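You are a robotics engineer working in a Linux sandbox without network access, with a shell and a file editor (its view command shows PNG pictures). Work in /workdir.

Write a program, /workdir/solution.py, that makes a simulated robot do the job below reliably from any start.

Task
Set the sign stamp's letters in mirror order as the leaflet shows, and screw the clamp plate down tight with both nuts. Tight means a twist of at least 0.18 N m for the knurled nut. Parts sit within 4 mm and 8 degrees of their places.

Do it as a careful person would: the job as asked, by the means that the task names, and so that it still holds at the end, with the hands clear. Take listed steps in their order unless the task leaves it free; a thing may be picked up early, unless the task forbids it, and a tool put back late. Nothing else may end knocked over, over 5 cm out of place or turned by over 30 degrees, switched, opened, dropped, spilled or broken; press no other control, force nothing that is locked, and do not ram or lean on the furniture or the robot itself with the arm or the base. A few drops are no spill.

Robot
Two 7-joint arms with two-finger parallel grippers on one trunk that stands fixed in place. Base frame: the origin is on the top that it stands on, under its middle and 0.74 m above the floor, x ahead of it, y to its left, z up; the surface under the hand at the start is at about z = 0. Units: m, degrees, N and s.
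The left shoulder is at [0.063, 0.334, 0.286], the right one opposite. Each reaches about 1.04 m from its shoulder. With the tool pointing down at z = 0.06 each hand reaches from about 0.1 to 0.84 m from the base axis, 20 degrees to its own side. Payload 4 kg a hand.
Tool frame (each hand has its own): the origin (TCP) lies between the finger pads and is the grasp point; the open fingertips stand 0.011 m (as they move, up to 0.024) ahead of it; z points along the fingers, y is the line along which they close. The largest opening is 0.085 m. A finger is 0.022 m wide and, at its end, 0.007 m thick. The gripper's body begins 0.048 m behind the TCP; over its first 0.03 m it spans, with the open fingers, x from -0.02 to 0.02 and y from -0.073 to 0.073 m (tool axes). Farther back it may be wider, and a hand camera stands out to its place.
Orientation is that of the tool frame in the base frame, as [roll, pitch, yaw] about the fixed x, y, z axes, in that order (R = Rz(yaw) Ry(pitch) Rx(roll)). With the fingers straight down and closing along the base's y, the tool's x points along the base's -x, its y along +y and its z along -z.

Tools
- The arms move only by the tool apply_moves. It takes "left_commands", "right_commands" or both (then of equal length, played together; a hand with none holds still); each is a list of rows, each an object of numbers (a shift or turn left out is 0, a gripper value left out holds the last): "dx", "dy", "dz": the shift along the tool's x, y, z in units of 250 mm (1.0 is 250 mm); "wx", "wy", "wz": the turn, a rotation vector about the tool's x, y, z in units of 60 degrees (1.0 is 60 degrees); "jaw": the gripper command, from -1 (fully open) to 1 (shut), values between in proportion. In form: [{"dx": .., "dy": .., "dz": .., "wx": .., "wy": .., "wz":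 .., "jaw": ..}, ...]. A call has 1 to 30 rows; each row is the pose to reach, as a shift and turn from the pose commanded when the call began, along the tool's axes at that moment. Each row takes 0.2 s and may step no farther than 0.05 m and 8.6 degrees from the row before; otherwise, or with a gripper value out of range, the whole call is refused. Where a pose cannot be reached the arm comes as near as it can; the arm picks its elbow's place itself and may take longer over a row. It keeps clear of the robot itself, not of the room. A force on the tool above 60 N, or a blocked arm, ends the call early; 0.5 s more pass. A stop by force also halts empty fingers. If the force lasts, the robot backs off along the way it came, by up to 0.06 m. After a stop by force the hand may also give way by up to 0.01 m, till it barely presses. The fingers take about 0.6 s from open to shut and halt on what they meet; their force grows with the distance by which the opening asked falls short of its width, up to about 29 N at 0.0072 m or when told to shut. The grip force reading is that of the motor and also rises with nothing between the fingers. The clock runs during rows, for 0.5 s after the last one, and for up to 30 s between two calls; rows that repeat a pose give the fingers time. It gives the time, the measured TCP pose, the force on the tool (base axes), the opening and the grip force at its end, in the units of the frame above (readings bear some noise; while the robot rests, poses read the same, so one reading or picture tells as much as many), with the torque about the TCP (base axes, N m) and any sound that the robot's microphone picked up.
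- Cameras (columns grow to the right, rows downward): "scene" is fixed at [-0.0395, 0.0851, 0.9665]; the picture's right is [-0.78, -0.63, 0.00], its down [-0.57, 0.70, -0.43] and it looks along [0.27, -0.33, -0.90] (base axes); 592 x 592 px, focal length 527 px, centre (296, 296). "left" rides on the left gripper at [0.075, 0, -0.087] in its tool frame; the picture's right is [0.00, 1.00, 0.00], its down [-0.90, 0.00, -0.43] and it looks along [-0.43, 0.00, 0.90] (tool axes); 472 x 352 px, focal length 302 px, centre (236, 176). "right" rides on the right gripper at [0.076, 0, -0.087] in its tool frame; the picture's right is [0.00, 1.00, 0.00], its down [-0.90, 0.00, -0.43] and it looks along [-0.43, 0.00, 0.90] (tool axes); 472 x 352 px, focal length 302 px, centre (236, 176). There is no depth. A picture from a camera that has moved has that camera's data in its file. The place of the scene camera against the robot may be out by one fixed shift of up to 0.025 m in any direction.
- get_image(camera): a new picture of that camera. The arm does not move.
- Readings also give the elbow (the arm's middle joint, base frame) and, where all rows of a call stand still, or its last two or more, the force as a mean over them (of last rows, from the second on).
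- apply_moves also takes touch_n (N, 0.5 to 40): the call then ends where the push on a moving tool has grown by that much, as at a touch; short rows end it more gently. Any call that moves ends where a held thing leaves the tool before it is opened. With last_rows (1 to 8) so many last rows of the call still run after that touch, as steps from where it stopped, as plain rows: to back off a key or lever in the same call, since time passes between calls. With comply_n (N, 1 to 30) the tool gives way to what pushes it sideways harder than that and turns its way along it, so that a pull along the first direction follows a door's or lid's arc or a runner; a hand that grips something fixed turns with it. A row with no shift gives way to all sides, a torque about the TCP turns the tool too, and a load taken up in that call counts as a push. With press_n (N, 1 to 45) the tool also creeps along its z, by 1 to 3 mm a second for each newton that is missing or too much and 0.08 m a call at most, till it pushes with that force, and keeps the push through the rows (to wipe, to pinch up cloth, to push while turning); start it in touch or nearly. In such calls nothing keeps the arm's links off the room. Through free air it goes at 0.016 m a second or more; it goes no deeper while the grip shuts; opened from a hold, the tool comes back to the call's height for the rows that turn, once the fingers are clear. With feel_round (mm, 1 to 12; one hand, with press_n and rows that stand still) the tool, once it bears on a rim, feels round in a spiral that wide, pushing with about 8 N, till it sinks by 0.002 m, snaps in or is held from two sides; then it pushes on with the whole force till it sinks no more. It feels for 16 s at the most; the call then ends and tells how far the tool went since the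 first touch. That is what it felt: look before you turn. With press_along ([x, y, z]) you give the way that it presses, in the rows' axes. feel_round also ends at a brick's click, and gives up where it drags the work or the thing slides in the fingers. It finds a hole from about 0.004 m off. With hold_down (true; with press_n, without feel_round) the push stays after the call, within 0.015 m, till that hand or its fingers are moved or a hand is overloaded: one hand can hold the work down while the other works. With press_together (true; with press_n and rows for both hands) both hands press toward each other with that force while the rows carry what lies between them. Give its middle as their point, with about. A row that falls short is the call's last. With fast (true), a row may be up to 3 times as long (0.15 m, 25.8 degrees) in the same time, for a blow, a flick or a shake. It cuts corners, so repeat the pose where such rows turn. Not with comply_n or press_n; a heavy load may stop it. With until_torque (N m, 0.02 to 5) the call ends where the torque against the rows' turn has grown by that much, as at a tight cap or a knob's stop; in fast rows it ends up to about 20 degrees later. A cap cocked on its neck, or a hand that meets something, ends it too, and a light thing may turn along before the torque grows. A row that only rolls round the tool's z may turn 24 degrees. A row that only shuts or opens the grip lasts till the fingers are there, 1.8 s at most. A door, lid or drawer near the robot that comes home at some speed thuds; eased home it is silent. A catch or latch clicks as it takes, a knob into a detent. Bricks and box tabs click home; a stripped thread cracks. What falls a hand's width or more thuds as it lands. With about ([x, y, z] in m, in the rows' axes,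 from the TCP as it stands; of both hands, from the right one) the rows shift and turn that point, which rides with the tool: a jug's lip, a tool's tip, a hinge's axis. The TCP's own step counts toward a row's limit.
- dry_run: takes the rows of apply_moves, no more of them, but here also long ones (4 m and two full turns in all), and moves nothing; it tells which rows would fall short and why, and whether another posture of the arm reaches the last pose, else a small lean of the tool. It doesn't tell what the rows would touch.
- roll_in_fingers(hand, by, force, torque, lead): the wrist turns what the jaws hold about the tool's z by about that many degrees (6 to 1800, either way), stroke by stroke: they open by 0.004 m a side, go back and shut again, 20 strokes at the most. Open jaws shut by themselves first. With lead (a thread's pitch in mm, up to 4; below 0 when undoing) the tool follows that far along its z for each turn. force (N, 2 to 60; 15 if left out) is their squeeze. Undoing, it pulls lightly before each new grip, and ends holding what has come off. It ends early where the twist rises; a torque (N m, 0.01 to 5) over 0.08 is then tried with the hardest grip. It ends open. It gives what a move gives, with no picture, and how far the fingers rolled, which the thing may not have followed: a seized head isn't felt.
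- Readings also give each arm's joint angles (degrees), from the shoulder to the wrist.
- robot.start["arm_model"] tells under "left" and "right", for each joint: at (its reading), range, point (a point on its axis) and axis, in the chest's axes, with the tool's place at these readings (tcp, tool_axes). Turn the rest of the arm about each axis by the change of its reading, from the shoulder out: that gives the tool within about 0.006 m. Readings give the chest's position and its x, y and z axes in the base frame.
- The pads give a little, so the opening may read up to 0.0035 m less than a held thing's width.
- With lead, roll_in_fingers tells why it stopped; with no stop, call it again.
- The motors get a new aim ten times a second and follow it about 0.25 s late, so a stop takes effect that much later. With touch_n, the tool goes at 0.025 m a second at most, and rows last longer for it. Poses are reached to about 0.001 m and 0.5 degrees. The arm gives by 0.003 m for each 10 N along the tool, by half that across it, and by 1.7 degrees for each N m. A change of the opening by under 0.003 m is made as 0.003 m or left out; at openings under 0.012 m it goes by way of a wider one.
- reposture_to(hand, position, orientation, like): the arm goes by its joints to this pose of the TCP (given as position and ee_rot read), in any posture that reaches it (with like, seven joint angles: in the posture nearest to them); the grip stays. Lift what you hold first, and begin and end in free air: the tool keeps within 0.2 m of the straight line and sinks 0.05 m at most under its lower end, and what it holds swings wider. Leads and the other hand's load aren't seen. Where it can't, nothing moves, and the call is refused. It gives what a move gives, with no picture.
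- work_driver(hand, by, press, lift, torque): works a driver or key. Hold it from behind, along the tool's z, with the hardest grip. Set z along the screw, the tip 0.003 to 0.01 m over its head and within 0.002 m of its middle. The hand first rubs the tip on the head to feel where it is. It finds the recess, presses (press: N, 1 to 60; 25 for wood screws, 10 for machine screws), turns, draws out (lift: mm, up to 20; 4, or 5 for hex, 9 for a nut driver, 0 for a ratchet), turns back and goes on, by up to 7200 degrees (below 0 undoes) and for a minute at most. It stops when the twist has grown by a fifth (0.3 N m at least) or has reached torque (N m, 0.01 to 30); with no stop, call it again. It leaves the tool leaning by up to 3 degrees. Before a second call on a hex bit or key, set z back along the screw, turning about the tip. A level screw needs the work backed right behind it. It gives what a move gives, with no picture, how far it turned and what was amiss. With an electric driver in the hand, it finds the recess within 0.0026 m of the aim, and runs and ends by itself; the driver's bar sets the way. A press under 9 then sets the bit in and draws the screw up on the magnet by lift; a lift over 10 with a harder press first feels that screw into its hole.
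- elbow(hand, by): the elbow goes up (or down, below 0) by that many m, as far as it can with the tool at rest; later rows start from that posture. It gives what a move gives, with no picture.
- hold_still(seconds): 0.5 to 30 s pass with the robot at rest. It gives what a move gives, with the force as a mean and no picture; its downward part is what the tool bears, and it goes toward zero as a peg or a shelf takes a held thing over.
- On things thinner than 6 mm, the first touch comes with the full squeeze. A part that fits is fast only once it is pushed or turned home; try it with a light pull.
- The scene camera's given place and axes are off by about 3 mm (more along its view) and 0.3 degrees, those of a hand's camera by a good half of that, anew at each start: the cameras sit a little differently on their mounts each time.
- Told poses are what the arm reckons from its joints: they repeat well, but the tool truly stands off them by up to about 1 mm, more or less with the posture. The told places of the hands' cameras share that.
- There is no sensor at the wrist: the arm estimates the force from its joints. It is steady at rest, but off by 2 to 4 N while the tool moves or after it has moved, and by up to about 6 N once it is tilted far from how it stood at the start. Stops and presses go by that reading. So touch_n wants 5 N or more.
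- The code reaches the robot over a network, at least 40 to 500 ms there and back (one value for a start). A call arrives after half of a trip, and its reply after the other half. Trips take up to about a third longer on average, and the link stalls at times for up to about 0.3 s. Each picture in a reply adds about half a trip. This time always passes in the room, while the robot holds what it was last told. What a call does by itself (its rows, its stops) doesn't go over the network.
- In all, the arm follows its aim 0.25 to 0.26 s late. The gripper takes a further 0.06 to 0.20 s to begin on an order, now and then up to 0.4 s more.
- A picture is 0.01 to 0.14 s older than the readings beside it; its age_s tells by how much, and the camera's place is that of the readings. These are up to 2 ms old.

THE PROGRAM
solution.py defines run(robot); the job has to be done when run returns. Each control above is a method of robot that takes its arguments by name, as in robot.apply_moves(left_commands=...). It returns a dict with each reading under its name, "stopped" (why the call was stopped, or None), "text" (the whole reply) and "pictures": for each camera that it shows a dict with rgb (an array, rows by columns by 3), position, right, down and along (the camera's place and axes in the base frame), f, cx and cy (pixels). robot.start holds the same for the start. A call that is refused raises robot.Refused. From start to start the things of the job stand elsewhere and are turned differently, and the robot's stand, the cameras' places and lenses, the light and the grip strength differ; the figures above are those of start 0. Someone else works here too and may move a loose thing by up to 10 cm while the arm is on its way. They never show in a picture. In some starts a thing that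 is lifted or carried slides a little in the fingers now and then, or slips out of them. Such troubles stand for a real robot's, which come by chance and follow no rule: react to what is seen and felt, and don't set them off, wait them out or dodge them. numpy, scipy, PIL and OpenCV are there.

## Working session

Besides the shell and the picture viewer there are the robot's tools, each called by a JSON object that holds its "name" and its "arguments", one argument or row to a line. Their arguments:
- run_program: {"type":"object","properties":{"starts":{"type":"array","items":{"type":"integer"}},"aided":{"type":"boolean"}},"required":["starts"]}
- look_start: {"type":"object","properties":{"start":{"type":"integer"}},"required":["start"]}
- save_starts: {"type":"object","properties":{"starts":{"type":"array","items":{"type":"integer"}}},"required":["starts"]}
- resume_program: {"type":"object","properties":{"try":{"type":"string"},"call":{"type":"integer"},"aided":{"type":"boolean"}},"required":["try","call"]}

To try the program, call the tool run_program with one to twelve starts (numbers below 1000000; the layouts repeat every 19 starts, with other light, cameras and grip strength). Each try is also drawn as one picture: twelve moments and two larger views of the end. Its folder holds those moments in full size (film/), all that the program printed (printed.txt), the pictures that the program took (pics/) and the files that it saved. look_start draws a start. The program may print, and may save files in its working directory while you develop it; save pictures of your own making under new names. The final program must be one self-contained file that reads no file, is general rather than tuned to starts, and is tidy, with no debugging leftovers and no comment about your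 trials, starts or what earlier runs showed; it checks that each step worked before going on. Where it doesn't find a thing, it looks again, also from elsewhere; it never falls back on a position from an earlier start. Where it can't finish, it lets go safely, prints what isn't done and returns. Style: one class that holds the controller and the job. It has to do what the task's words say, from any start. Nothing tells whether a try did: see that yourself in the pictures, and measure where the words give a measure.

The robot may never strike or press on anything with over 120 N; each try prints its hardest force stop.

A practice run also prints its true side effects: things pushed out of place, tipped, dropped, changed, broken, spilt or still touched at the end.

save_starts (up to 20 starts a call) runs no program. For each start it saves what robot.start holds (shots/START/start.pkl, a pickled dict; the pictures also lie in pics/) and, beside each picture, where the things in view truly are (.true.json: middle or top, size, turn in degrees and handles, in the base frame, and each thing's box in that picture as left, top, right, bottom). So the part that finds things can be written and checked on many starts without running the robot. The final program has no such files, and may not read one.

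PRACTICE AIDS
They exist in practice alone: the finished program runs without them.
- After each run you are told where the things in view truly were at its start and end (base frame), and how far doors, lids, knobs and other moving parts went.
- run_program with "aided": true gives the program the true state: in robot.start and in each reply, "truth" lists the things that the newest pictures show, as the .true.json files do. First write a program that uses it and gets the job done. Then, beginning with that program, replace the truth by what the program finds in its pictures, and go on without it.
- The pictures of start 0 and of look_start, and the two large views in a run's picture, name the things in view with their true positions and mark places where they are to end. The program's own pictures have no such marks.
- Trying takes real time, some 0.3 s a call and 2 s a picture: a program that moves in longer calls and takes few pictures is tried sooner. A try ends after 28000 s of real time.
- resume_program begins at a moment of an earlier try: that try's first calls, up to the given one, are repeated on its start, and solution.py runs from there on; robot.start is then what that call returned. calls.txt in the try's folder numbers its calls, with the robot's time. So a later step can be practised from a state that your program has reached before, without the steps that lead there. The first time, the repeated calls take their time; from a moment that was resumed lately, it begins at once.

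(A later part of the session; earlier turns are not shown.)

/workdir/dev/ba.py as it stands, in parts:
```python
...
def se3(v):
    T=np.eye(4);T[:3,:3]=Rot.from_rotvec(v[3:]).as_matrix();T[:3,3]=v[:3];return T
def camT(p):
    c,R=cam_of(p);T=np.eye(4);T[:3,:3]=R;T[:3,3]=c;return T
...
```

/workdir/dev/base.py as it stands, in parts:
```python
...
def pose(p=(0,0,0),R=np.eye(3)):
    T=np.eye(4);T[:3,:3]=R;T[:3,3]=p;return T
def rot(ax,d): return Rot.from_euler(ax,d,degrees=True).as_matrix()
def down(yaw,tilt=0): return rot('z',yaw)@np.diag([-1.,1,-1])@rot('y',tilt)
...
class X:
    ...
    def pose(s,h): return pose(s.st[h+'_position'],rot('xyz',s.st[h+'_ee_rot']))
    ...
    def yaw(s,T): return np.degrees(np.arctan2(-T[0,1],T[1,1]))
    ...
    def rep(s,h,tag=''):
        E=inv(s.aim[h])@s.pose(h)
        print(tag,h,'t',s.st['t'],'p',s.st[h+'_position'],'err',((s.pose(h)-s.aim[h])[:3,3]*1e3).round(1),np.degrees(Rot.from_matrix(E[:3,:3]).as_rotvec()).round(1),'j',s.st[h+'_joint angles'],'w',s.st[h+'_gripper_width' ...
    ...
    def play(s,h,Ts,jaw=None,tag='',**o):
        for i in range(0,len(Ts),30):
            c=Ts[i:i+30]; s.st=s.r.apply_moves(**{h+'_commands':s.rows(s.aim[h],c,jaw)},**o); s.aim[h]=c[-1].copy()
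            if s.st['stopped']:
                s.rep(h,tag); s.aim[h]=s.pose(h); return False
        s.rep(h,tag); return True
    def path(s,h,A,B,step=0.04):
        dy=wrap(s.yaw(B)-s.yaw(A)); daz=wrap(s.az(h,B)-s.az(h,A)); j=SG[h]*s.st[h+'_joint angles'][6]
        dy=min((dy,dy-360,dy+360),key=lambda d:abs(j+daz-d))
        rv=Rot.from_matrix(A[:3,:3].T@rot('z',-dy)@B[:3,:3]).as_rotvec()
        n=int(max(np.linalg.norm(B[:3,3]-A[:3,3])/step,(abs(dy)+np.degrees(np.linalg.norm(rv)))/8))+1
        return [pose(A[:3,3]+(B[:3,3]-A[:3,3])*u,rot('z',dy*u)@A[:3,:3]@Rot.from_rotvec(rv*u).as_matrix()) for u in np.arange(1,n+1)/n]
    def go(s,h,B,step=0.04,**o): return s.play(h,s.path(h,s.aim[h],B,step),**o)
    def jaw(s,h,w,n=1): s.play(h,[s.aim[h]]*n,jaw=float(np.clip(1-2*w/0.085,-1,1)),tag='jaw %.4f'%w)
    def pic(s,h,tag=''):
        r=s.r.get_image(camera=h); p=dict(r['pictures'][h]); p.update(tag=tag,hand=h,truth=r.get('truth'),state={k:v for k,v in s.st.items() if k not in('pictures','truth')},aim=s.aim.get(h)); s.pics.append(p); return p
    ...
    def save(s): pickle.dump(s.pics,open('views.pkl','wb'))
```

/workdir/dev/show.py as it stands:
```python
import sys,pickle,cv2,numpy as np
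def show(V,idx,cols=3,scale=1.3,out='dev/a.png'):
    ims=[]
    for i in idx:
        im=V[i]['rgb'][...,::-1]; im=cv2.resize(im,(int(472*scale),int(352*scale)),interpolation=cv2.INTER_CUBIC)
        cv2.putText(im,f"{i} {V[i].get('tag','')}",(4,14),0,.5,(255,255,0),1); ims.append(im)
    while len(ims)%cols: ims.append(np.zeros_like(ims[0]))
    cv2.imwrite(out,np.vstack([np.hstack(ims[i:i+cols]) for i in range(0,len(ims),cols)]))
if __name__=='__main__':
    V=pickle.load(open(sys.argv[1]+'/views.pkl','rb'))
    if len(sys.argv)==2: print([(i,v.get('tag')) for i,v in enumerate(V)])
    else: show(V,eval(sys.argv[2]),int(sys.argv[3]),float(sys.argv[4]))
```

View /workdir/dev/a.png

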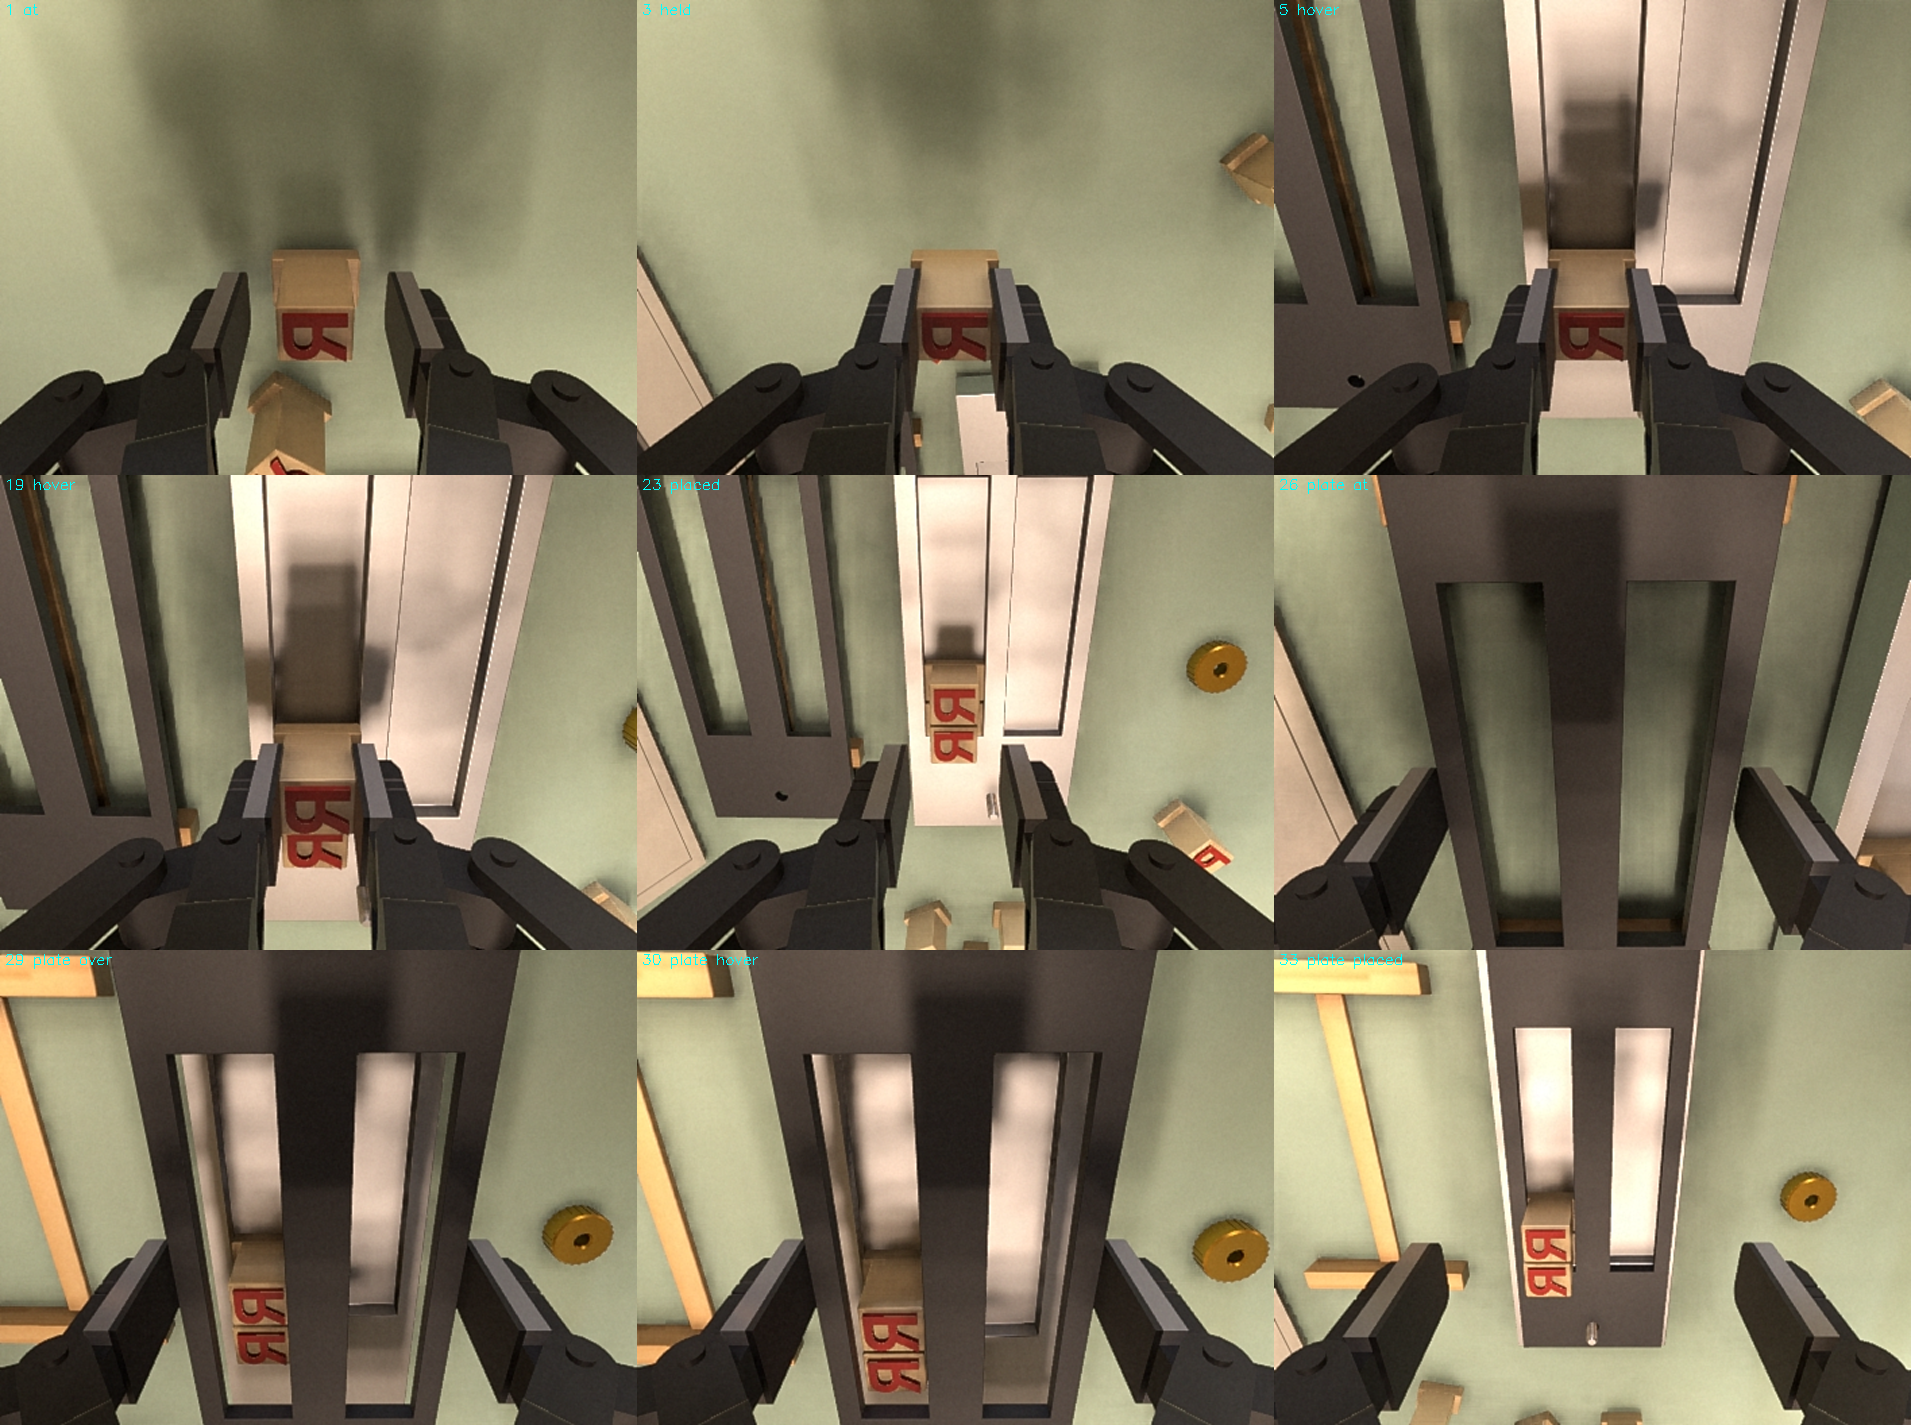

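```bash
cd /workdir; cat dev/base.py - > solution.py <<'E'
def run(robot):
    x=X(robot)
    try: main(x)
    finally: x.save()
def P(x,y,z,yaw): return pose((x,y,z),rot('z',yaw))
def sh(x=0,y=0,z=0): return pose((x,y,z))
def main(x):
    h='right'
    bed=P(.30988,-.12024,0,-91.85)
    def line(T,step=0.02,**o): return x.go(h,T,step=step,**o)
    G=pose((0,0,0.0265),down(0))
    N=P(.193,-.089,0,180)
    line(sh(z=.03)@N@G,jaw=0.);x.pic(h,'above')
    line(N@G,step=.004,touch_n=6);x.pic(h,'at')
    x.jaw(h,0);x.pic(h,'shut')
    line(sh(z=.08)@N@G);x.pic(h,'held')
    S=bed@P(-.1,0,0,0)
    line(sh(z=.08)@S@G,.04);x.pic(h,'over')
    line(sh(z=.045)@S@G);x.pic(h,'hover')
    line(sh(z=.039)@S@G);x.pic(h,'hover')
    line(sh(z=.025)@S@G,step=.002,touch_n=6,tag='touch');x.pic(h,'touch')
    for k in range(5):
        t=time.time()
        x.st=x.r.roll_in_fingers(hand=h,by=1440,lead=1.0,torque=0.25,force=15); x.rep(h,'roll %.0f'%(time.time()-t)); x.pic(h,'rolled')
        if k==0: print(x.st['text'])
        if 'twist' in x.st['text'] or 'tight' in x.st['text']: print(x.st['text']); break
    x.aim[h]=x.pose(h)
    line(sh(z=.05)@x.aim[h]); x.pic(h,'after')
E
```

```text
(no output)
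```

{"name": "resume_program", "arguments": {
  "try": "runs/006_start0",
  "call": 119,
  "aided": true
}}

```text
start 0: the program ran to its end; ended at 281 s after 28 calls; force stops 0; side effects: none; picture: runs/007_start0/film.png
truly, at the start (base frame, m): type bed middle [0.31, -0.12, 0.018], turned -92.0 degrees; letter s stamp middle [0.131, -0.184, 0.019], turned -87.0 degrees; letter p stamp middle [0.189, 0.017, 0.019], turned -130.0 degrees; letter r stamp middle [0.357, -0.298, 0.019], turned 45.0 degrees; letter i stamp middle [0.325, 0.147, 0.019], turned -6.0 degrees; letter n stamp middle [0.115, -0.261, 0.019], turned -82.0 degrees; letter g stamp middle [0.19, -0.361, 0.019], turned 41.0 degrees; daisy stamp middle [0.11, 0.16, 0.019], turned 100.0 degrees; letter f stamp middle [0.424, 0.064, 0.019], turned 73.0 degrees; letter a stamp middle [0.295, 0.099, 0.019], turned -92.0 degrees; letter i stamp middle [0.358, 0.1, 0.019], turned -65.0 degrees; letter r stamp middle [0.339, -0.358, 0.019], turned -96.0 degrees; daisy stamp middle [0.157, -0.422, 0.019], turned -29.0 degrees; clamp plate middle [0.428, -0.125, 0.017], turned -93.0 degrees; knurled nut middle [0.24, 0.175, 0.005], turned 59.0 degrees; knurled nut middle [0.193, -0.089, 0.005], turned 153.0 degrees
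truly, at the end (base frame, m): type bed middle [0.31, -0.12, 0.018], turned -92.0 degrees; letter s stamp middle [0.131, -0.184, 0.019], turned -87.0 degrees; letter p stamp middle [0.189, 0.017, 0.019], turned -130.0 degrees; letter r stamp middle [0.332, -0.091, 0.03], turned -92.0 degrees; letter i stamp middle [0.325, 0.147, 0.019], turned -6.0 degrees; letter n stamp middle [0.115, -0.261, 0.019], turned -82.0 degrees; letter g stamp middle [0.19, -0.361, 0.019], turned 41.0 degrees; daisy stamp middle [0.11, 0.16, 0.019], turned 100.0 degrees; letter f stamp middle [0.424, 0.064, 0.019], turned 73.0 degrees; letter a stamp middle [0.295, 0.099, 0.019], turned -92.0 degrees; letter i stamp middle [0.358, 0.1, 0.019], turned -65.0 degrees; letter r stamp middle [0.333, -0.07, 0.03], turned -92.0 degrees; daisy stamp middle [0.157, -0.422, 0.019], turned -29.0 degrees; clamp plate middle [0.31, -0.12, 0.022], turned -92.0 degrees; knurled nut middle [0.24, 0.175, 0.005], turned 59.0 degrees; knurled nut middle [0.314, -0.02, 0.032], turned -153.0 degrees
ed pose now lies on the row's line, as far along as the tool got {'stopped in row 3 (right hand)': "the force on the tool changed by as much as was asked; the commanded pose now lies on the row's line, as far along as the tool got"}
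roll 81 right t 204.4 p [0.3142, -0.0204, 0.0599] err [-0.2  0.6 -2.7] [  -0.9    0.1 -109.8] j [81.2, 40.0, 45.4, 116.0, -43.9, 42.0, -170.3] w 0.0372 0.1 F [0.8, 0.6, 1.6] [-0.07, 0.17, 0.15] None {'fingers rolled': 790.0, 'strokes': 5}
t: 204.4
left_position: [0.2999, 0.55, 0.35]
left_ee_rot: [-180.0, 0.0, -89.9]
left_force: [-1.5, -0.2, 0.1]
left_mean force: [-1.55, -0.29, 0.13]
left_moment: [0.05, -0.3, -0.03]
left_gripper_width: 0.0853
left_finger_force: 0.0
left_joint angles: [-38.0, 1.9, 5.0, 96.7, -0.2, 81.4, 132.9]
left_elbow: [0.0681, 0.343, 0.7059]
right_position: [0.3142, -0.0204, 0.0599]
right_ee_rot: [179.4, 0.3, -162.3]
right_force: [0.8, 0.6, 1.6]
right_mean force: [0.84, 0.78, 1.58]
right_moment: [-0.07, 0.17, 0.15]
right_gripper_width: 0.0372
right_finger_force: 0.1
right_joint angles: [81.2, 40.0, 45.4, 116.0, -43.9, 42.0, -170.3]
right_elbow: [0.1089, -0.0601, 0.6049]
chest position: [-0.0001, -0.0001, 0.2858]
chest axes: [[1.0, 0.0, 0.0], [0.0, 1.0, 0.0], [0.0, 0.0, 1.0]]
fingers rolled: 790.0
strokes: 5
roll 80 right t 272.9 p [0.3128, -0.0208, 0.0612] err [-1.6  0.2 -1.4] [  1.8   0.4 159.6] j [67.0, 34.4, 24.2, 115.9, -26.4, 34.1, -96.2] w 0.0 23.4 F [-0.5, 1.4, 0.3] [-0.15, -0.03, 0.2] the grip shut on nothing {'fingers rolled': 665.0, 'strokes': 5}
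roll 3 right t 275.1 p [0.3128, -0.0208, 0.0612] err [-1.6  0.2 -1.4] [  1.8   0.4 159.6] j [67.0, 34.4, 24.2, 115.9, -26.4, 34.1, -96.3] w 0.0 23.7 F [-0.4, 1.2, 0.1] [-0.14, 0.0, 0.17] the jaws are shut, and hold nothing {'fingers rolled': 0.0, 'strokes': 0}
roll 3 right t 277.4 p [0.3128, -0.0208, 0.0612] err [-1.6  0.2 -1.4] [  1.8   0.4 159.6] j [67.0, 34.4, 24.2, 115.9, -26.4, 34.1, -96.3] w 0.0 23.2 F [-0.3, 1.4, 0.2] [-0.19, -0.03, 0.2] the jaws are shut, and hold nothing {'fingers rolled': 0.0, 'strokes': 0}
roll 3 right t 279.6 p [0.3128, -0.0208, 0.0612] err [-1.6  0.2 -1.4] [  1.8   0.4 159.6] j [67.0, 34.4, 24.2, 115.9, -26.4, 34.1, -96.3] w 0.0 23.7 F [-0.4, 1.2, 0.2] [-0.15, -0.04, 0.19] the jaws are shut, and hold nothing {'fingers rolled': 0.0, 'strokes': 0}
 right t 281.0 p [0.3127, -0.021, 0.1119] err [-0.1 -0.2  0.7] [ 0. -0. -0.] j [70.3, 28.5, 28.4, 113.5, -21.5, 42.1, -100.5] w 0.0 23.3 F [-0.9, 1.0, -0.1] [-0.07, -0.1, 0.13] None {}
```

```bash
cd /workdir; sed -E 's/right t//; s/None \{\}//' runs/007_start0/printed.txt | cut -c1-215 | sed -n '1,8p'; python3 dev/show.py runs/007_start0 "[0,3,6,7,8,9]" 3 1.35
```

```text
  129.7 p [0.1934, -0.0893, 0.0558] err [ 0.4 -0.3 -0.7] [-0.3 -0.2  0.2] j [39.2, 29.0, -28.1, 136.0, 36.7, 22.3, -99.2] w 0.0428 0.1 F [0.2, 0.9, 1.6] [-0.16, 0.0, 0.15] 
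  132.1 p [0.1937, -0.0889, 0.0262] err [ 0.7  0.1 -0.3] [-0.3 -0.2  0.3] j [46.6, 33.3, -18.7, 137.4, 42.8, 14.9, -104.5] w 0.0428 0.2 F [-0.2, 1.1, 0.9] [-0.17, 0.04, 0.23] 
jaw 0.0000  133.6 p [0.1936, -0.0892, 0.026] err [ 0.6 -0.2 -0.5] [-0.3 -0.2  0.3] j [46.7, 33.3, -18.5, 137.5, 42.9, 14.8, -104.6] w 0.0239 29.3 F [-0.4, 0.9, 0.9] [-0.18, -0.02, 0.22] 
  135.3 p [0.1931, -0.0893, 0.1065] err [ 0.1 -0.3  0. ] [-0.3 -0.2  0.2] j [28.4, 22.1, -40.6, 132.5, 26.1, 33.5, -89.4] w 0.0239 28.5 F [-1.0, 0.6, 0.6] [-0.09, -0.05, 0.14] 
  138.5 p [0.3146, -0.0204, 0.106] err [ 1.5 -0.1 -0.5] [0.3 0.  0.1] j [11.7, 44.3, -60.5, 110.2, 47.3, 55.2, -7.2] w 0.0239 28.4 F [-0.7, 1.0, -0.2] [0.03, -0.05, 0.28] 
  139.8 p [0.3142, -0.0211, 0.0708] err [ 1.1 -0.8 -0.7] [0.3 0.  0.2] j [14.2, 47.1, -56.1, 112.3, 51.6, 50.4, -10.5] w 0.0239 28.8 F [-1.3, 1.0, 0.3] [-0.19, -0.07, 0.23] 
  140.8 p [0.3143, -0.0206, 0.0644] err [ 1.2 -0.3 -1.1] [0.3 0.  0.2] j [14.7, 47.6, -55.3, 112.5, 52.4, 49.7, -11.2] w 0.0239 28.9 F [-0.8, 0.3, 0.4] [-0.07, 0.0, 0.31] 
touch  142.2 p [0.3144, -0.021, 0.0626] err [ 1.3 -0.7 11.1] [0.3 0.  0.2] j [14.8, 47.7, -55.0, 112.6, 52.5, 49.4, -11.2] w 0.0239 28.9 F [-1.1, 0.3, 1.1] [-0.07, 0.01, 0.31] stopped in row 3 (right hand): the forc
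```

View /workdir/dev/a.png

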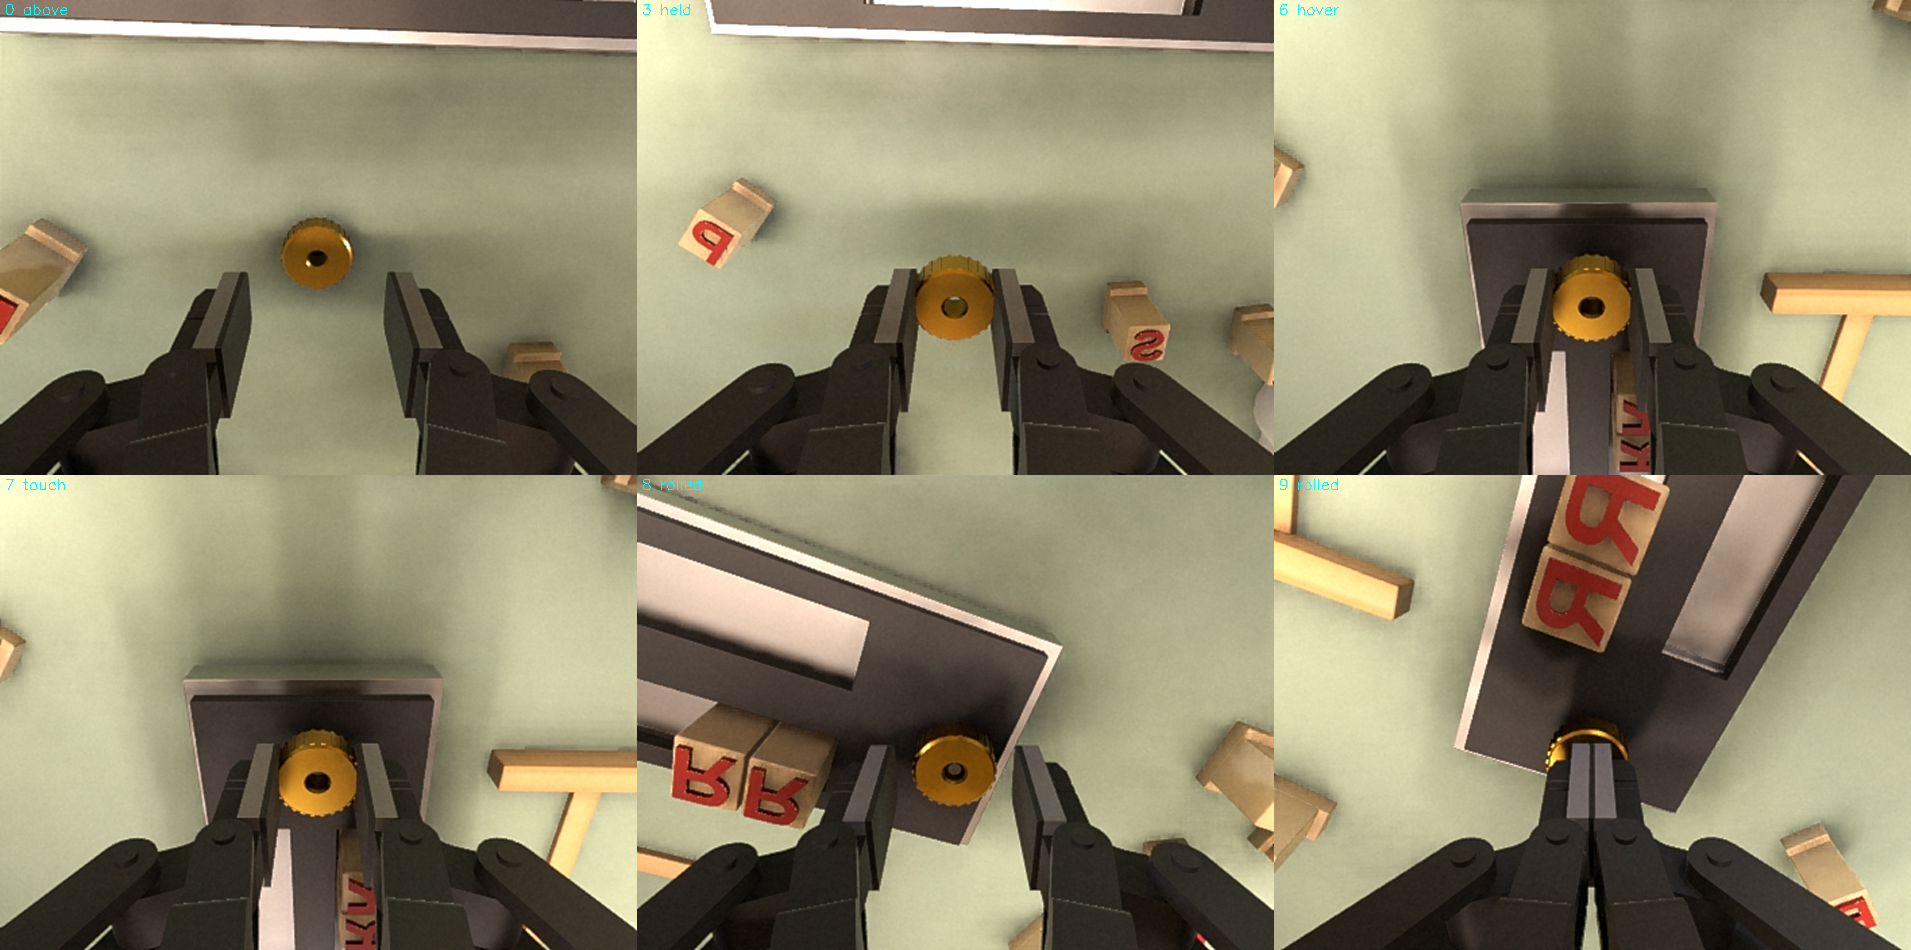

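```bash
cd /workdir; grep -n . runs/007_start0/calls.txt | sed -n '1,3p;12,22p;128,140p'; cat dev/base.py - > solution.py <<'E'
def run(robot):
    x=X(robot)
    try: main(x)
    finally: x.save()
def sh(x=0,y=0,z=0): return pose((x,y,z))
def main(x):
    h='right'
    def roll(a,dz=0,step=20,**o):
        n=int(np.ceil(abs(a)/step)); A=x.aim[h]
        return x.play(h,[A@pose((0,0,dz*u),rot('z',a*u)) for u in np.arange(1,n+1)/n],tag='roll %d'%a,**o)
    x.pic(h,'0')
    roll(120,0.0005,press_n=4); x.aim[h]=x.pose(h); x.pic(h,'120')
    for k in range(8):
        x.jaw(h,0.036); x.pic(h,'open'); roll(-240); x.jaw(h,0.0)
        ok=roll(240,0.0017,until_torque=0.2); x.pic(h,'turned')
        if not ok: break
    for k in range(8): roll(2); 
    x.jaw(h,0.036); x.pic(h,'open')
    x.jaw(h,0.0)
    for k in range(8): roll(1)
    x.jaw(h,0.036)
    x.st=x.r.roll_in_fingers(hand=h,by=90,lead=2.5,torque=0.3,force=15); x.rep(h,'rif'); x.pic(h,'rolled')
    x.aim[h]=x.pose(h)
    x.go(h,sh(z=.05)@x.aim[h]); x.pic(h,'after')
E
```

```text
1:1 4.3 s reposture_to
2:2 8.5 s reposture_to
3:3 9.7 s apply_moves
12:12 17.4 s get_image
13:13 18.7 s apply_moves
14:14 18.8 s get_image
15:15 20.9 s apply_moves
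16:16 21.0 s get_image
17:17 21.9 s apply_moves
18:18 23.1 s apply_moves
19:19 24.3 s apply_moves
20:20 25.5 s apply_moves
21:21 26.7 s apply_moves
22:22 27.9 s apply_moves
128:128 138.5 s apply_moves
129:129 138.6 s get_image
130:130 139.8 s apply_moves
131:131 139.9 s get_image
132:132 140.8 s apply_moves
133:133 140.9 s get_image
134:134 142.2 s apply_moves
135:135 142.3 s get_image
136:136 204.4 s roll_in_fingers
137:137 204.5 s get_image
138:138 272.9 s roll_in_fingers
139:139 273.0 s get_image
140:140 275.1 s roll_in_fingers
```

{"name": "resume_program", "arguments": {
  "try": "runs/007_start0",
  "call": 134,
  "aided": true
}}

```text
start 0: the program ran to its end; ended at 190 s after 39 calls; force stops 0; side effects: none; picture: runs/008_start0/film.png
truly, at the start (base frame, m): type bed middle [0.31, -0.12, 0.018], turned -92.0 degrees; letter s stamp middle [0.131, -0.184, 0.019], turned -87.0 degrees; letter p stamp middle [0.189, 0.017, 0.019], turned -130.0 degrees; letter r stamp middle [0.357, -0.298, 0.019], turned 45.0 degrees; letter i stamp middle [0.325, 0.147, 0.019], turned -6.0 degrees; letter n stamp middle [0.115, -0.261, 0.019], turned -82.0 degrees; letter g stamp middle [0.19, -0.361, 0.019], turned 41.0 degrees; daisy stamp middle [0.11, 0.16, 0.019], turned 100.0 degrees; letter f stamp middle [0.424, 0.064, 0.019], turned 73.0 degrees; letter a stamp middle [0.295, 0.099, 0.019], turned -92.0 degrees; letter i stamp middle [0.358, 0.1, 0.019], turned -65.0 degrees; letter r stamp middle [0.339, -0.358, 0.019], turned -96.0 degrees; daisy stamp middle [0.157, -0.422, 0.019], turned -29.0 degrees; clamp plate middle [0.428, -0.125, 0.017], turned -93.0 degrees; knurled nut middle [0.24, 0.175, 0.005], turned 59.0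 degrees; knurled nut middle [0.193, -0.089, 0.005], turned 153.0 degrees
truly, at the end (base frame, m): type bed middle [0.31, -0.12, 0.018], turned -92.0 degrees; letter s stamp middle [0.131, -0.184, 0.019], turned -87.0 degrees; letter p stamp middle [0.189, 0.017, 0.019], turned -130.0 degrees; letter r stamp middle [0.332, -0.09, 0.03], turned -92.0 degrees; letter i stamp middle [0.325, 0.147, 0.019], turned -6.0 degrees; letter n stamp middle [0.115, -0.261, 0.019], turned -82.0 degrees; letter g stamp middle [0.19, -0.361, 0.019], turned 41.0 degrees; daisy stamp middle [0.11, 0.16, 0.019], turned 100.0 degrees; letter f stamp middle [0.424, 0.064, 0.019], turned 73.0 degrees; letter a stamp middle [0.295, 0.099, 0.019], turned -92.0 degrees; letter i stamp middle [0.358, 0.1, 0.019], turned -65.0 degrees; letter r stamp middle [0.333, -0.07, 0.03], turned -92.0 degrees; daisy stamp middle [0.157, -0.422, 0.019], turned -29.0 degrees; clamp plate middle [0.31, -0.119, 0.022], turned -92.0 degrees; knurled nut middle [0.24, 0.175, 0.005], turned 59.0 degrees; knurled nut middle [0.314, -0.02, 0.035], turned 54.0 degrees
.2] [-0.1  0.   0.2] j [38.9, 35.4, -15.9, 113.9, 16.5, 32.8, 63.2] w 0.0364 0.1 F [-0.9, 1.5, 0.6] [-0.08, 0.01, 0.25] None {}
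jaw 0.0000 right t 173.9 p [0.3141, -0.0208, 0.0574] err [-0.2 -0.2 -0.2] [-0.1  0.   0.1] j [38.9, 35.4, -15.9, 113.9, 16.5, 32.8, 63.2] w 0.0239 28.8 F [-0.9, 1.2, 0.8] [-0.06, 0.05, 0.26] None {}
roll 1 right t 174.7 p [0.3141, -0.0208, 0.0574] err [-0.2 -0.2 -0.2] [-0.1  0.  -0. ] j [39.0, 35.4, -15.7, 113.9, 16.3, 32.8, 62.6] w 0.0239 28.9 F [-0.6, 1.5, 0.5] [-0.09, 0.08, 0.32] None {}
roll 1 right t 175.6 p [0.3141, -0.0208, 0.0574] err [-0.2 -0.2 -0.2] [-0.1  0.  -0.1] j [39.2, 35.3, -15.4, 113.9, 16.0, 32.7, 61.9] w 0.0239 28.7 F [-0.9, 1.5, 0.4] [-0.06, 0.08, 0.35] None {}
roll 1 right t 176.4 p [0.3141, -0.0208, 0.0574] err [-0.2 -0.2 -0.2] [-0.1  0.  -0.1] j [39.4, 35.3, -15.2, 113.9, 15.7, 32.7, 61.2] w 0.0239 29.2 F [-0.7, 1.7, 0.0] [-0.12, 0.15, 0.32] None {}
roll 1 right t 177.2 p [0.3141, -0.0208, 0.0574] err [-0.2 -0.2 -0.2] [-0.1  0.1 -0.1] j [39.6, 35.3, -14.9, 113.9, 15.5, 32.7, 60.5] w 0.0239 28.5 F [-0.9, 2.0, 0.1] [-0.09, 0.07, 0.39] None {}
roll 1 right t 178.0 p [0.3141, -0.0208, 0.0574] err [-0.2 -0.2 -0.2] [-0.1  0.1 -0.2] j [39.7, 35.2, -14.7, 114.0, 15.2, 32.6, 59.8] w 0.0239 29.1 F [-1.4, 2.0, 0.2] [-0.06, -0.03, 0.37] None {}
roll 1 right t 178.8 p [0.3141, -0.0208, 0.0574] err [-0.2 -0.2 -0.2] [-0.1  0.1 -0.2] j [39.9, 35.2, -14.4, 114.0, 14.9, 32.6, 59.0] w 0.0239 29.0 F [-1.2, 2.2, 0.2] [-0.18, -0.06, 0.32] None {}
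roll 1 right t 179.6 p [0.3141, -0.0208, 0.0574] err [-0.2 -0.2 -0.2] [-0.1  0.1 -0.2] j [40.1, 35.2, -14.2, 114.0, 14.6, 32.5, 58.3] w 0.0239 28.7 F [-0.7, 1.7, 0.1] [-0.12, -0.03, 0.35] None {}
roll 1 right t 180.4 p [0.3141, -0.0208, 0.0574] err [-0.2 -0.2 -0.2] [-0.1  0.1 -0.2] j [40.3, 35.1, -13.9, 114.0, 14.4, 32.5, 57.6] w 0.0239 29.1 F [-0.7, 1.7, 0.3] [-0.18, -0.06, 0.31] None {}
jaw 0.0360 right t 181.6 p [0.3141, -0.0208, 0.0574] err [-0.2 -0.2 -0.2] [-0.1  0.1  0.3] j [40.4, 35.1, -13.8, 114.0, 14.2, 32.4, 57.2] w 0.0364 0.0 F [-0.7, 1.7, 0.0] [-0.2, -0.06, 0.3] None {}
rif right t 188.9 p [0.3135, -0.0207, 0.0571] err [-0.8 -0.1 -0.5] [ 0.1  0.3 90. ] j [53.5, 33.9, 4.8, 114.7, -6.0, 31.5, -13.0] w 0.0372 0.1 F [-0.1, 1.3, 0.9] [-0.07, 0.08, 0.25] None {'fingers rolled': 90.0, 'strokes': 2}
 right t 190.1 p [0.3135, -0.0205, 0.107] err [ 0.   0.2 -0.1] [-0.   0.1 -0.1] j [54.1, 27.9, 5.5, 112.3, -4.8, 39.9, -14.1] w 0.0372 0.0 F [0.1, 0.8, -0.1] [-0.09, 0.15, 0.13] None {}
```

```bash
cd /workdir; sed -E 's/right t//; s/None \{\}//; s/ j \[[^]]*\]//' runs/008_start0/printed.txt | cut -c1-250 | sed -n '1,12p'; cat > dev/t4.py <<'E'
import sys; sys.path.insert(0,'dev')
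from ba import *
mount,_=pickle.load(open('dev/ba.pkl','rb'))
for run,idx in (('007',range(6,9)),('008',range(0,9))):
  V=pickle.load(open(f'runs/{run}_start0/views.pkl','rb'))
  for i in idx:
    if i>=len(V): break
    v=V[i];T=camT(v)@se3(mount);im=v['rgb'].astype(float)+5
    m=((np.log(im[...,0]/im[...,2])>1.0)&(im[...,1]>.5*im[...,0])).astype(np.uint8)
    n,l,st,c=cv2.connectedComponentsWithStats(m);k=1+np.argmax(st[1:,4]*(abs(c[1:,0]-236)<40))
    ys,xs=np.nonzero(l==k); v1=ys.max()+1
    # far rim of the top: ray meets vertical plane 13 mm past the stud axis
    d=T[:3,:3]@[0,(v1-176)/301.7,1];hd=d[:2]/np.linalg.norm(d[:2]);s=((np.array([.3135,-.0203])-T[:2,3])@hd+.013)/(d[:2]@hd)
    print(run,i,v['tag'],'top z %.1f'%((T[2,3]+s*d[2])*1e3),v['state']['right_position'])
E
python3 dev/t4.py
```

```text
roll 120  146.1 p [0.3138, -0.0203, 0.0589] err [-0.6  0.7 -3.2] [ 0.  -0.1 -0. ] w 0.0239 29.1 F [-0.7, 1.3, 1.1] [-0.12, 0.07, 0.11] 
jaw 0.0360  147.4 p [0.3138, -0.0203, 0.0589] err [0. 0. 0.] [ 0.1  0.1 -0.2] w 0.0364 0.0 F [-0.1, 1.0, 1.3] [-0.14, 0.06, 0.11] 
roll -240  152.0 p [0.314, -0.0205, 0.0598] err [ 0.2 -0.2  0.9] [ 0.4 -0.2 -0.2] w 0.0364 0.1 F [0.1, 0.8, 0.0] [-0.11, 0.03, 0.33] 
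jaw 0.0000  153.0 p [0.3136, -0.0199, 0.0596] err [-0.2  0.4  0.7] [ 0.2 -0.2 -0.3] w 0.026 28.9 F [-0.8, 2.9, -0.1] [-0.14, 0.09, 0.31] 
roll 240  156.6 p [0.3139, -0.0201, 0.0588] err [0.1 0.2 1.6] [ 0.4 -0.1  0.1] w 0.026 28.5 F [-3.1, 1.0, 2.0] [-0.03, 0.13, 0.2] 
jaw 0.0360  157.7 p [0.3148, -0.0207, 0.0579] err [ 1.  -0.4  0.7] [-0.   0.  -0.1] w 0.0356 0.0 F [-0.1, 1.4, 1.4] [-0.23, 0.19, 0.08] 
roll -240  161.6 p [0.3145, -0.0206, 0.0575] err [ 0.7 -0.3  0.3] [ 0.2 -0.3 -0.1] w 0.0356 0.1 F [0.4, 1.4, 0.7] [-0.18, 0.21, 0.08] 
jaw 0.0000  163.0 p [0.314, -0.0201, 0.0581] err [0.2 0.2 0.9] [ 0.1 -0.4 -0.1] w 0.0252 28.6 F [-0.3, 3.8, 1.1] [-0.19, 0.21, 0.09] 
roll 240  164.5 p [0.3143, -0.0206, 0.0576] err [ 0.5 -0.3  2.1] [  -0.1    0.  -177.4] w 0.0239 28.8 F [0.1, 2.2, 0.7] [-0.21, -0.08, 0.3] stopped in row 5 (right hand): the torque grew by the amount asked; the commanded pose is now the measured one
roll 2  165.5 p [0.3143, -0.0206, 0.0576] err [0. 0. 0.] [-0.   0.  -0.1] w 0.0239 28.8 F [0.2, 1.4, 0.7] [-0.15, -0.05, 0.3] 
roll 2  166.3 p [0.3142, -0.0207, 0.0575] err [-0.1 -0.1 -0.1] [-0.   0.   0.1] w 0.0239 28.6 F [0.2, 1.1, 0.7] [-0.22, 0.01, 0.33] 
roll 2  167.1 p [0.3142, -0.0207, 0.0575] err [-0.1 -0.1 -0.1] [-0.   0.  -0.1] w 0.0239 28.8 F [0.0, 1.0, 0.9] [-0.22, 0.05, 0.34] 
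007 6 hover top z 50.8 [0.3143, -0.0206, 0.0644]
007 7 touch top z 49.1 [0.3144, -0.021, 0.0626]
007 8 rolled top z 40.9 [0.3142, -0.0204, 0.0599]
008 0 0 top z 49.3 [0.3144, -0.021, 0.0626]
008 1 120 top z 42.7 [0.3138, -0.0203, 0.0589]
008 2 open top z 40.6 [0.3138, -0.0203, 0.0589]
008 3 turned top z 38.8 [0.3139, -0.0201, 0.0588]
008 4 open top z 38.5 [0.3148, -0.0207, 0.0579]
008 5 turned top z 40.9 [0.3143, -0.0206, 0.0576]
008 6 open top z 41.6 [0.3142, -0.0207, 0.0574]
008 7 rolled top z 39.1 [0.3135, -0.0207, 0.0571]
008 8 after top z 39.2 [0.3135, -0.0205, 0.107]
```

```bash
cd /workdir; tail -5 runs/008_start0/calls.txt; cat dev/base.py - > solution.py <<'E'
def run(robot):
    x=X(robot)
    try: main(x)
    finally: x.save()
def sh(x=0,y=0,z=0): return pose((x,y,z))
def main(x):
    h='right'
    def roll(a,dz=0,step=20,**o):
        n=int(np.ceil(abs(a)/step)); A=x.aim[h]
        return x.play(h,[A@pose((0,0,dz*u),rot('z',a*u)) for u in np.arange(1,n+1)/n],tag='roll %d'%a,**o)
    x.go(h,pose((.3135,-.0203,.0555),down(x.yaw(x.aim[h]))))
    for k in range(5):
        x.st=x.r.roll_in_fingers(hand=h,by=1440,lead=1.0,torque=0.25,force=15); x.rep(h,'rif'); x.pic(h,'rolled')
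        if x.st['stopped'] or len([k for k in x.st if not k.startswith(('left','right','chest'))])>7: break
    print(x.st['text'][-300:])
    x.aim[h]=x.pose(h)
    roll(-60); roll(10); x.jaw(h,0.0)
    for k in range(16): roll(1.)
    for k in range(4): roll(8.)
    x.jaw(h,0.036)
    x.go(h,sh(z=.05)@x.aim[h]); x.pic(h,'after')
E
```

```text
169 181.6 s apply_moves
170 188.9 s roll_in_fingers
171 189.0 s get_image
172 190.1 s apply_moves
173 190.2 s get_image
```

{"name": "resume_program", "arguments": {
  "try": "runs/008_start0",
  "call": 171,
  "aided": true
}}

```text
start 0: the program ran to its end; ended at 354 s after 31 calls; force stops 0; side effects: none; picture: runs/009_start0/film.png
truly, at the start (base frame, m): type bed middle [0.31, -0.12, 0.018], turned -92.0 degrees; letter s stamp middle [0.131, -0.184, 0.019], turned -87.0 degrees; letter p stamp middle [0.189, 0.017, 0.019], turned -130.0 degrees; letter r stamp middle [0.357, -0.298, 0.019], turned 45.0 degrees; letter i stamp middle [0.325, 0.147, 0.019], turned -6.0 degrees; letter n stamp middle [0.115, -0.261, 0.019], turned -82.0 degrees; letter g stamp middle [0.19, -0.361, 0.019], turned 41.0 degrees; daisy stamp middle [0.11, 0.16, 0.019], turned 100.0 degrees; letter f stamp middle [0.424, 0.064, 0.019], turned 73.0 degrees; letter a stamp middle [0.295, 0.099, 0.019], turned -92.0 degrees; letter i stamp middle [0.358, 0.1, 0.019], turned -65.0 degrees; letter r stamp middle [0.339, -0.358, 0.019], turned -96.0 degrees; daisy stamp middle [0.157, -0.422, 0.019], turned -29.0 degrees; clamp plate middle [0.428, -0.125, 0.017], turned -93.0 degrees; knurled nut middle [0.24, 0.175, 0.005], turned 59.0 degrees; knurled nut middle [0.193, -0.089, 0.005], turned 153.0 degrees
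truly, at the end (base frame, m): type bed middle [0.31, -0.121, 0.018], turned -92.0 degrees; letter s stamp middle [0.131, -0.184, 0.019], turned -87.0 degrees; letter p stamp middle [0.189, 0.017, 0.019], turned -130.0 degrees; letter r stamp middle [0.332, -0.091, 0.029], turned -92.0 degrees; letter i stamp middle [0.325, 0.147, 0.019], turned -6.0 degrees; letter n stamp middle [0.115, -0.261, 0.019], turned -82.0 degrees; letter g stamp middle [0.19, -0.361, 0.019], turned 41.0 degrees; daisy stamp middle [0.11, 0.16, 0.019], turned 100.0 degrees; letter f stamp middle [0.424, 0.064, 0.019], turned 73.0 degrees; letter a stamp middle [0.295, 0.099, 0.019], turned -92.0 degrees; letter i stamp middle [0.358, 0.1, 0.019], turned -65.0 degrees; letter r stamp middle [0.333, -0.071, 0.029], turned -92.0 degrees; daisy stamp middle [0.157, -0.422, 0.019], turned -29.0 degrees; clamp plate middle [0.31, -0.12, 0.022], turned -92.0 degrees; knurled nut middle [0.24, 0.175, 0.005], turned 59.0 degrees; knurled nut middle [0.314, -0.021, 0.03], turned 83.0 degrees
p [0.3138, -0.0212, 0.0517] err [-0.2  0.5  0. ] [-0.1 -0.1 -1.1] j [55.8, 34.4, 7.8, 115.5, -9.4, 30.0, -73.9] w 0.0244 28.8 F [-0.8, 2.3, 0.5] [-0.43, 0.04, 0.56] None {}
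roll 1 right t 344.2 p [0.3138, -0.0212, 0.0517] err [-0.2  0.5  0. ] [-0.2 -0.1 -1.1] j [56.1, 34.4, 8.2, 115.5, -9.7, 30.0, -74.7] w 0.0248 29.2 F [-0.8, 1.7, 0.8] [-0.4, 0.01, 0.57] None {}
roll 1 right t 345.1 p [0.3138, -0.0212, 0.0517] err [-0.2  0.5  0. ] [-0.2  0.1 -1.2] j [56.3, 34.4, 8.5, 115.5, -10.0, 30.1, -75.4] w 0.0248 28.3 F [-0.7, 1.4, 0.6] [-0.25, -0.06, 0.52] None {}
roll 1 right t 345.9 p [0.3138, -0.0212, 0.0517] err [-0.2  0.5  0. ] [-0.2 -0.  -1. ] j [56.5, 34.5, 8.8, 115.5, -10.3, 30.1, -76.2] w 0.0248 28.8 F [-0.6, 1.2, 0.6] [-0.27, -0.04, 0.47] None {}
roll 1 right t 346.7 p [0.3137, -0.0211, 0.0517] err [-0.3  0.6  0. ] [-0.2 -0.  -1. ] j [56.8, 34.5, 9.0, 115.5, -10.6, 30.1, -76.9] w 0.0252 28.7 F [-0.8, 1.6, 0.8] [-0.32, -0.04, 0.46] None {}
roll 1 right t 347.5 p [0.3139, -0.0213, 0.0517] err [-0.1  0.4  0. ] [-0.2 -0.1 -1. ] j [56.8, 34.5, 9.2, 115.6, -11.0, 30.2, -77.4] w 0.0252 28.5 F [-2.1, 3.1, 0.7] [-0.23, -0.03, 0.42] None {}
roll 1 right t 348.4 p [0.314, -0.0214, 0.0517] err [0.  0.3 0. ] [-0.2 -0.1 -1. ] j [56.9, 34.5, 9.5, 115.6, -11.3, 30.2, -78.1] w 0.0252 28.9 F [-0.1, 1.4, 1.6] [-0.35, 0.1, 0.45] None {}
roll 8 right t 349.2 p [0.3139, -0.0213, 0.0516] err [-0.1  0.4 -0.1] [-0.   0.  -0.7] j [58.7, 34.6, 11.9, 115.7, -13.8, 30.3, -84.1] w 0.026 28.5 F [-0.3, 1.4, 0.9] [-0.11, 0.08, 0.28] None {}
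roll 8 right t 350.0 p [0.3138, -0.0212, 0.0516] err [-0.2  0.5 -0.1] [ 0.   0.  -0.4] j [60.4, 34.7, 14.2, 115.9, -16.4, 30.6, -90.0] w 0.026 28.9 F [-0.1, 1.9, 1.1] [-0.25, 0.14, 0.23] None {}
roll 8 right t 350.8 p [0.314, -0.0214, 0.0517] err [0.  0.3 0. ] [ 0.1  0.  -0. ] j [62.0, 34.8, 16.5, 116.0, -18.9, 30.8, -95.9] w 0.0252 29.0 F [-0.7, 2.3, 0.6] [-0.26, 0.14, 0.05] None {}
roll 8 right t 351.6 p [0.314, -0.0216, 0.0517] err [0.  0.1 0. ] [ 0.1 -0.   0.1] j [63.6, 35.0, 18.8, 116.1, -21.3, 31.2, -101.7] w 0.0244 28.3 F [0.0, 1.9, 1.1] [-0.3, 0.23, -0.12] None {}
jaw 0.0360 right t 352.7 p [0.314, -0.0217, 0.0516] err [ 0.   0.  -0.1] [ 0.1 -0.  -0.4] j [63.5, 35.0, 18.6, 116.1, -21.2, 31.2, -101.3] w 0.0364 0.0 F [0.3, 1.7, 1.0] [-0.34, 0.23, 0.02] None {}
 right t 353.7 p [0.3138, -0.0208, 0.1017] err [-0.2  0.9 -0. ] [ 0.2 -0.  -0.4] j [66.6, 29.0, 22.4, 113.9, -17.4, 39.4, -104.7] w 0.0364 0.0 F [0.9, 1.0, 0.3] [-0.25, 0.08, 0.1] None {}
```

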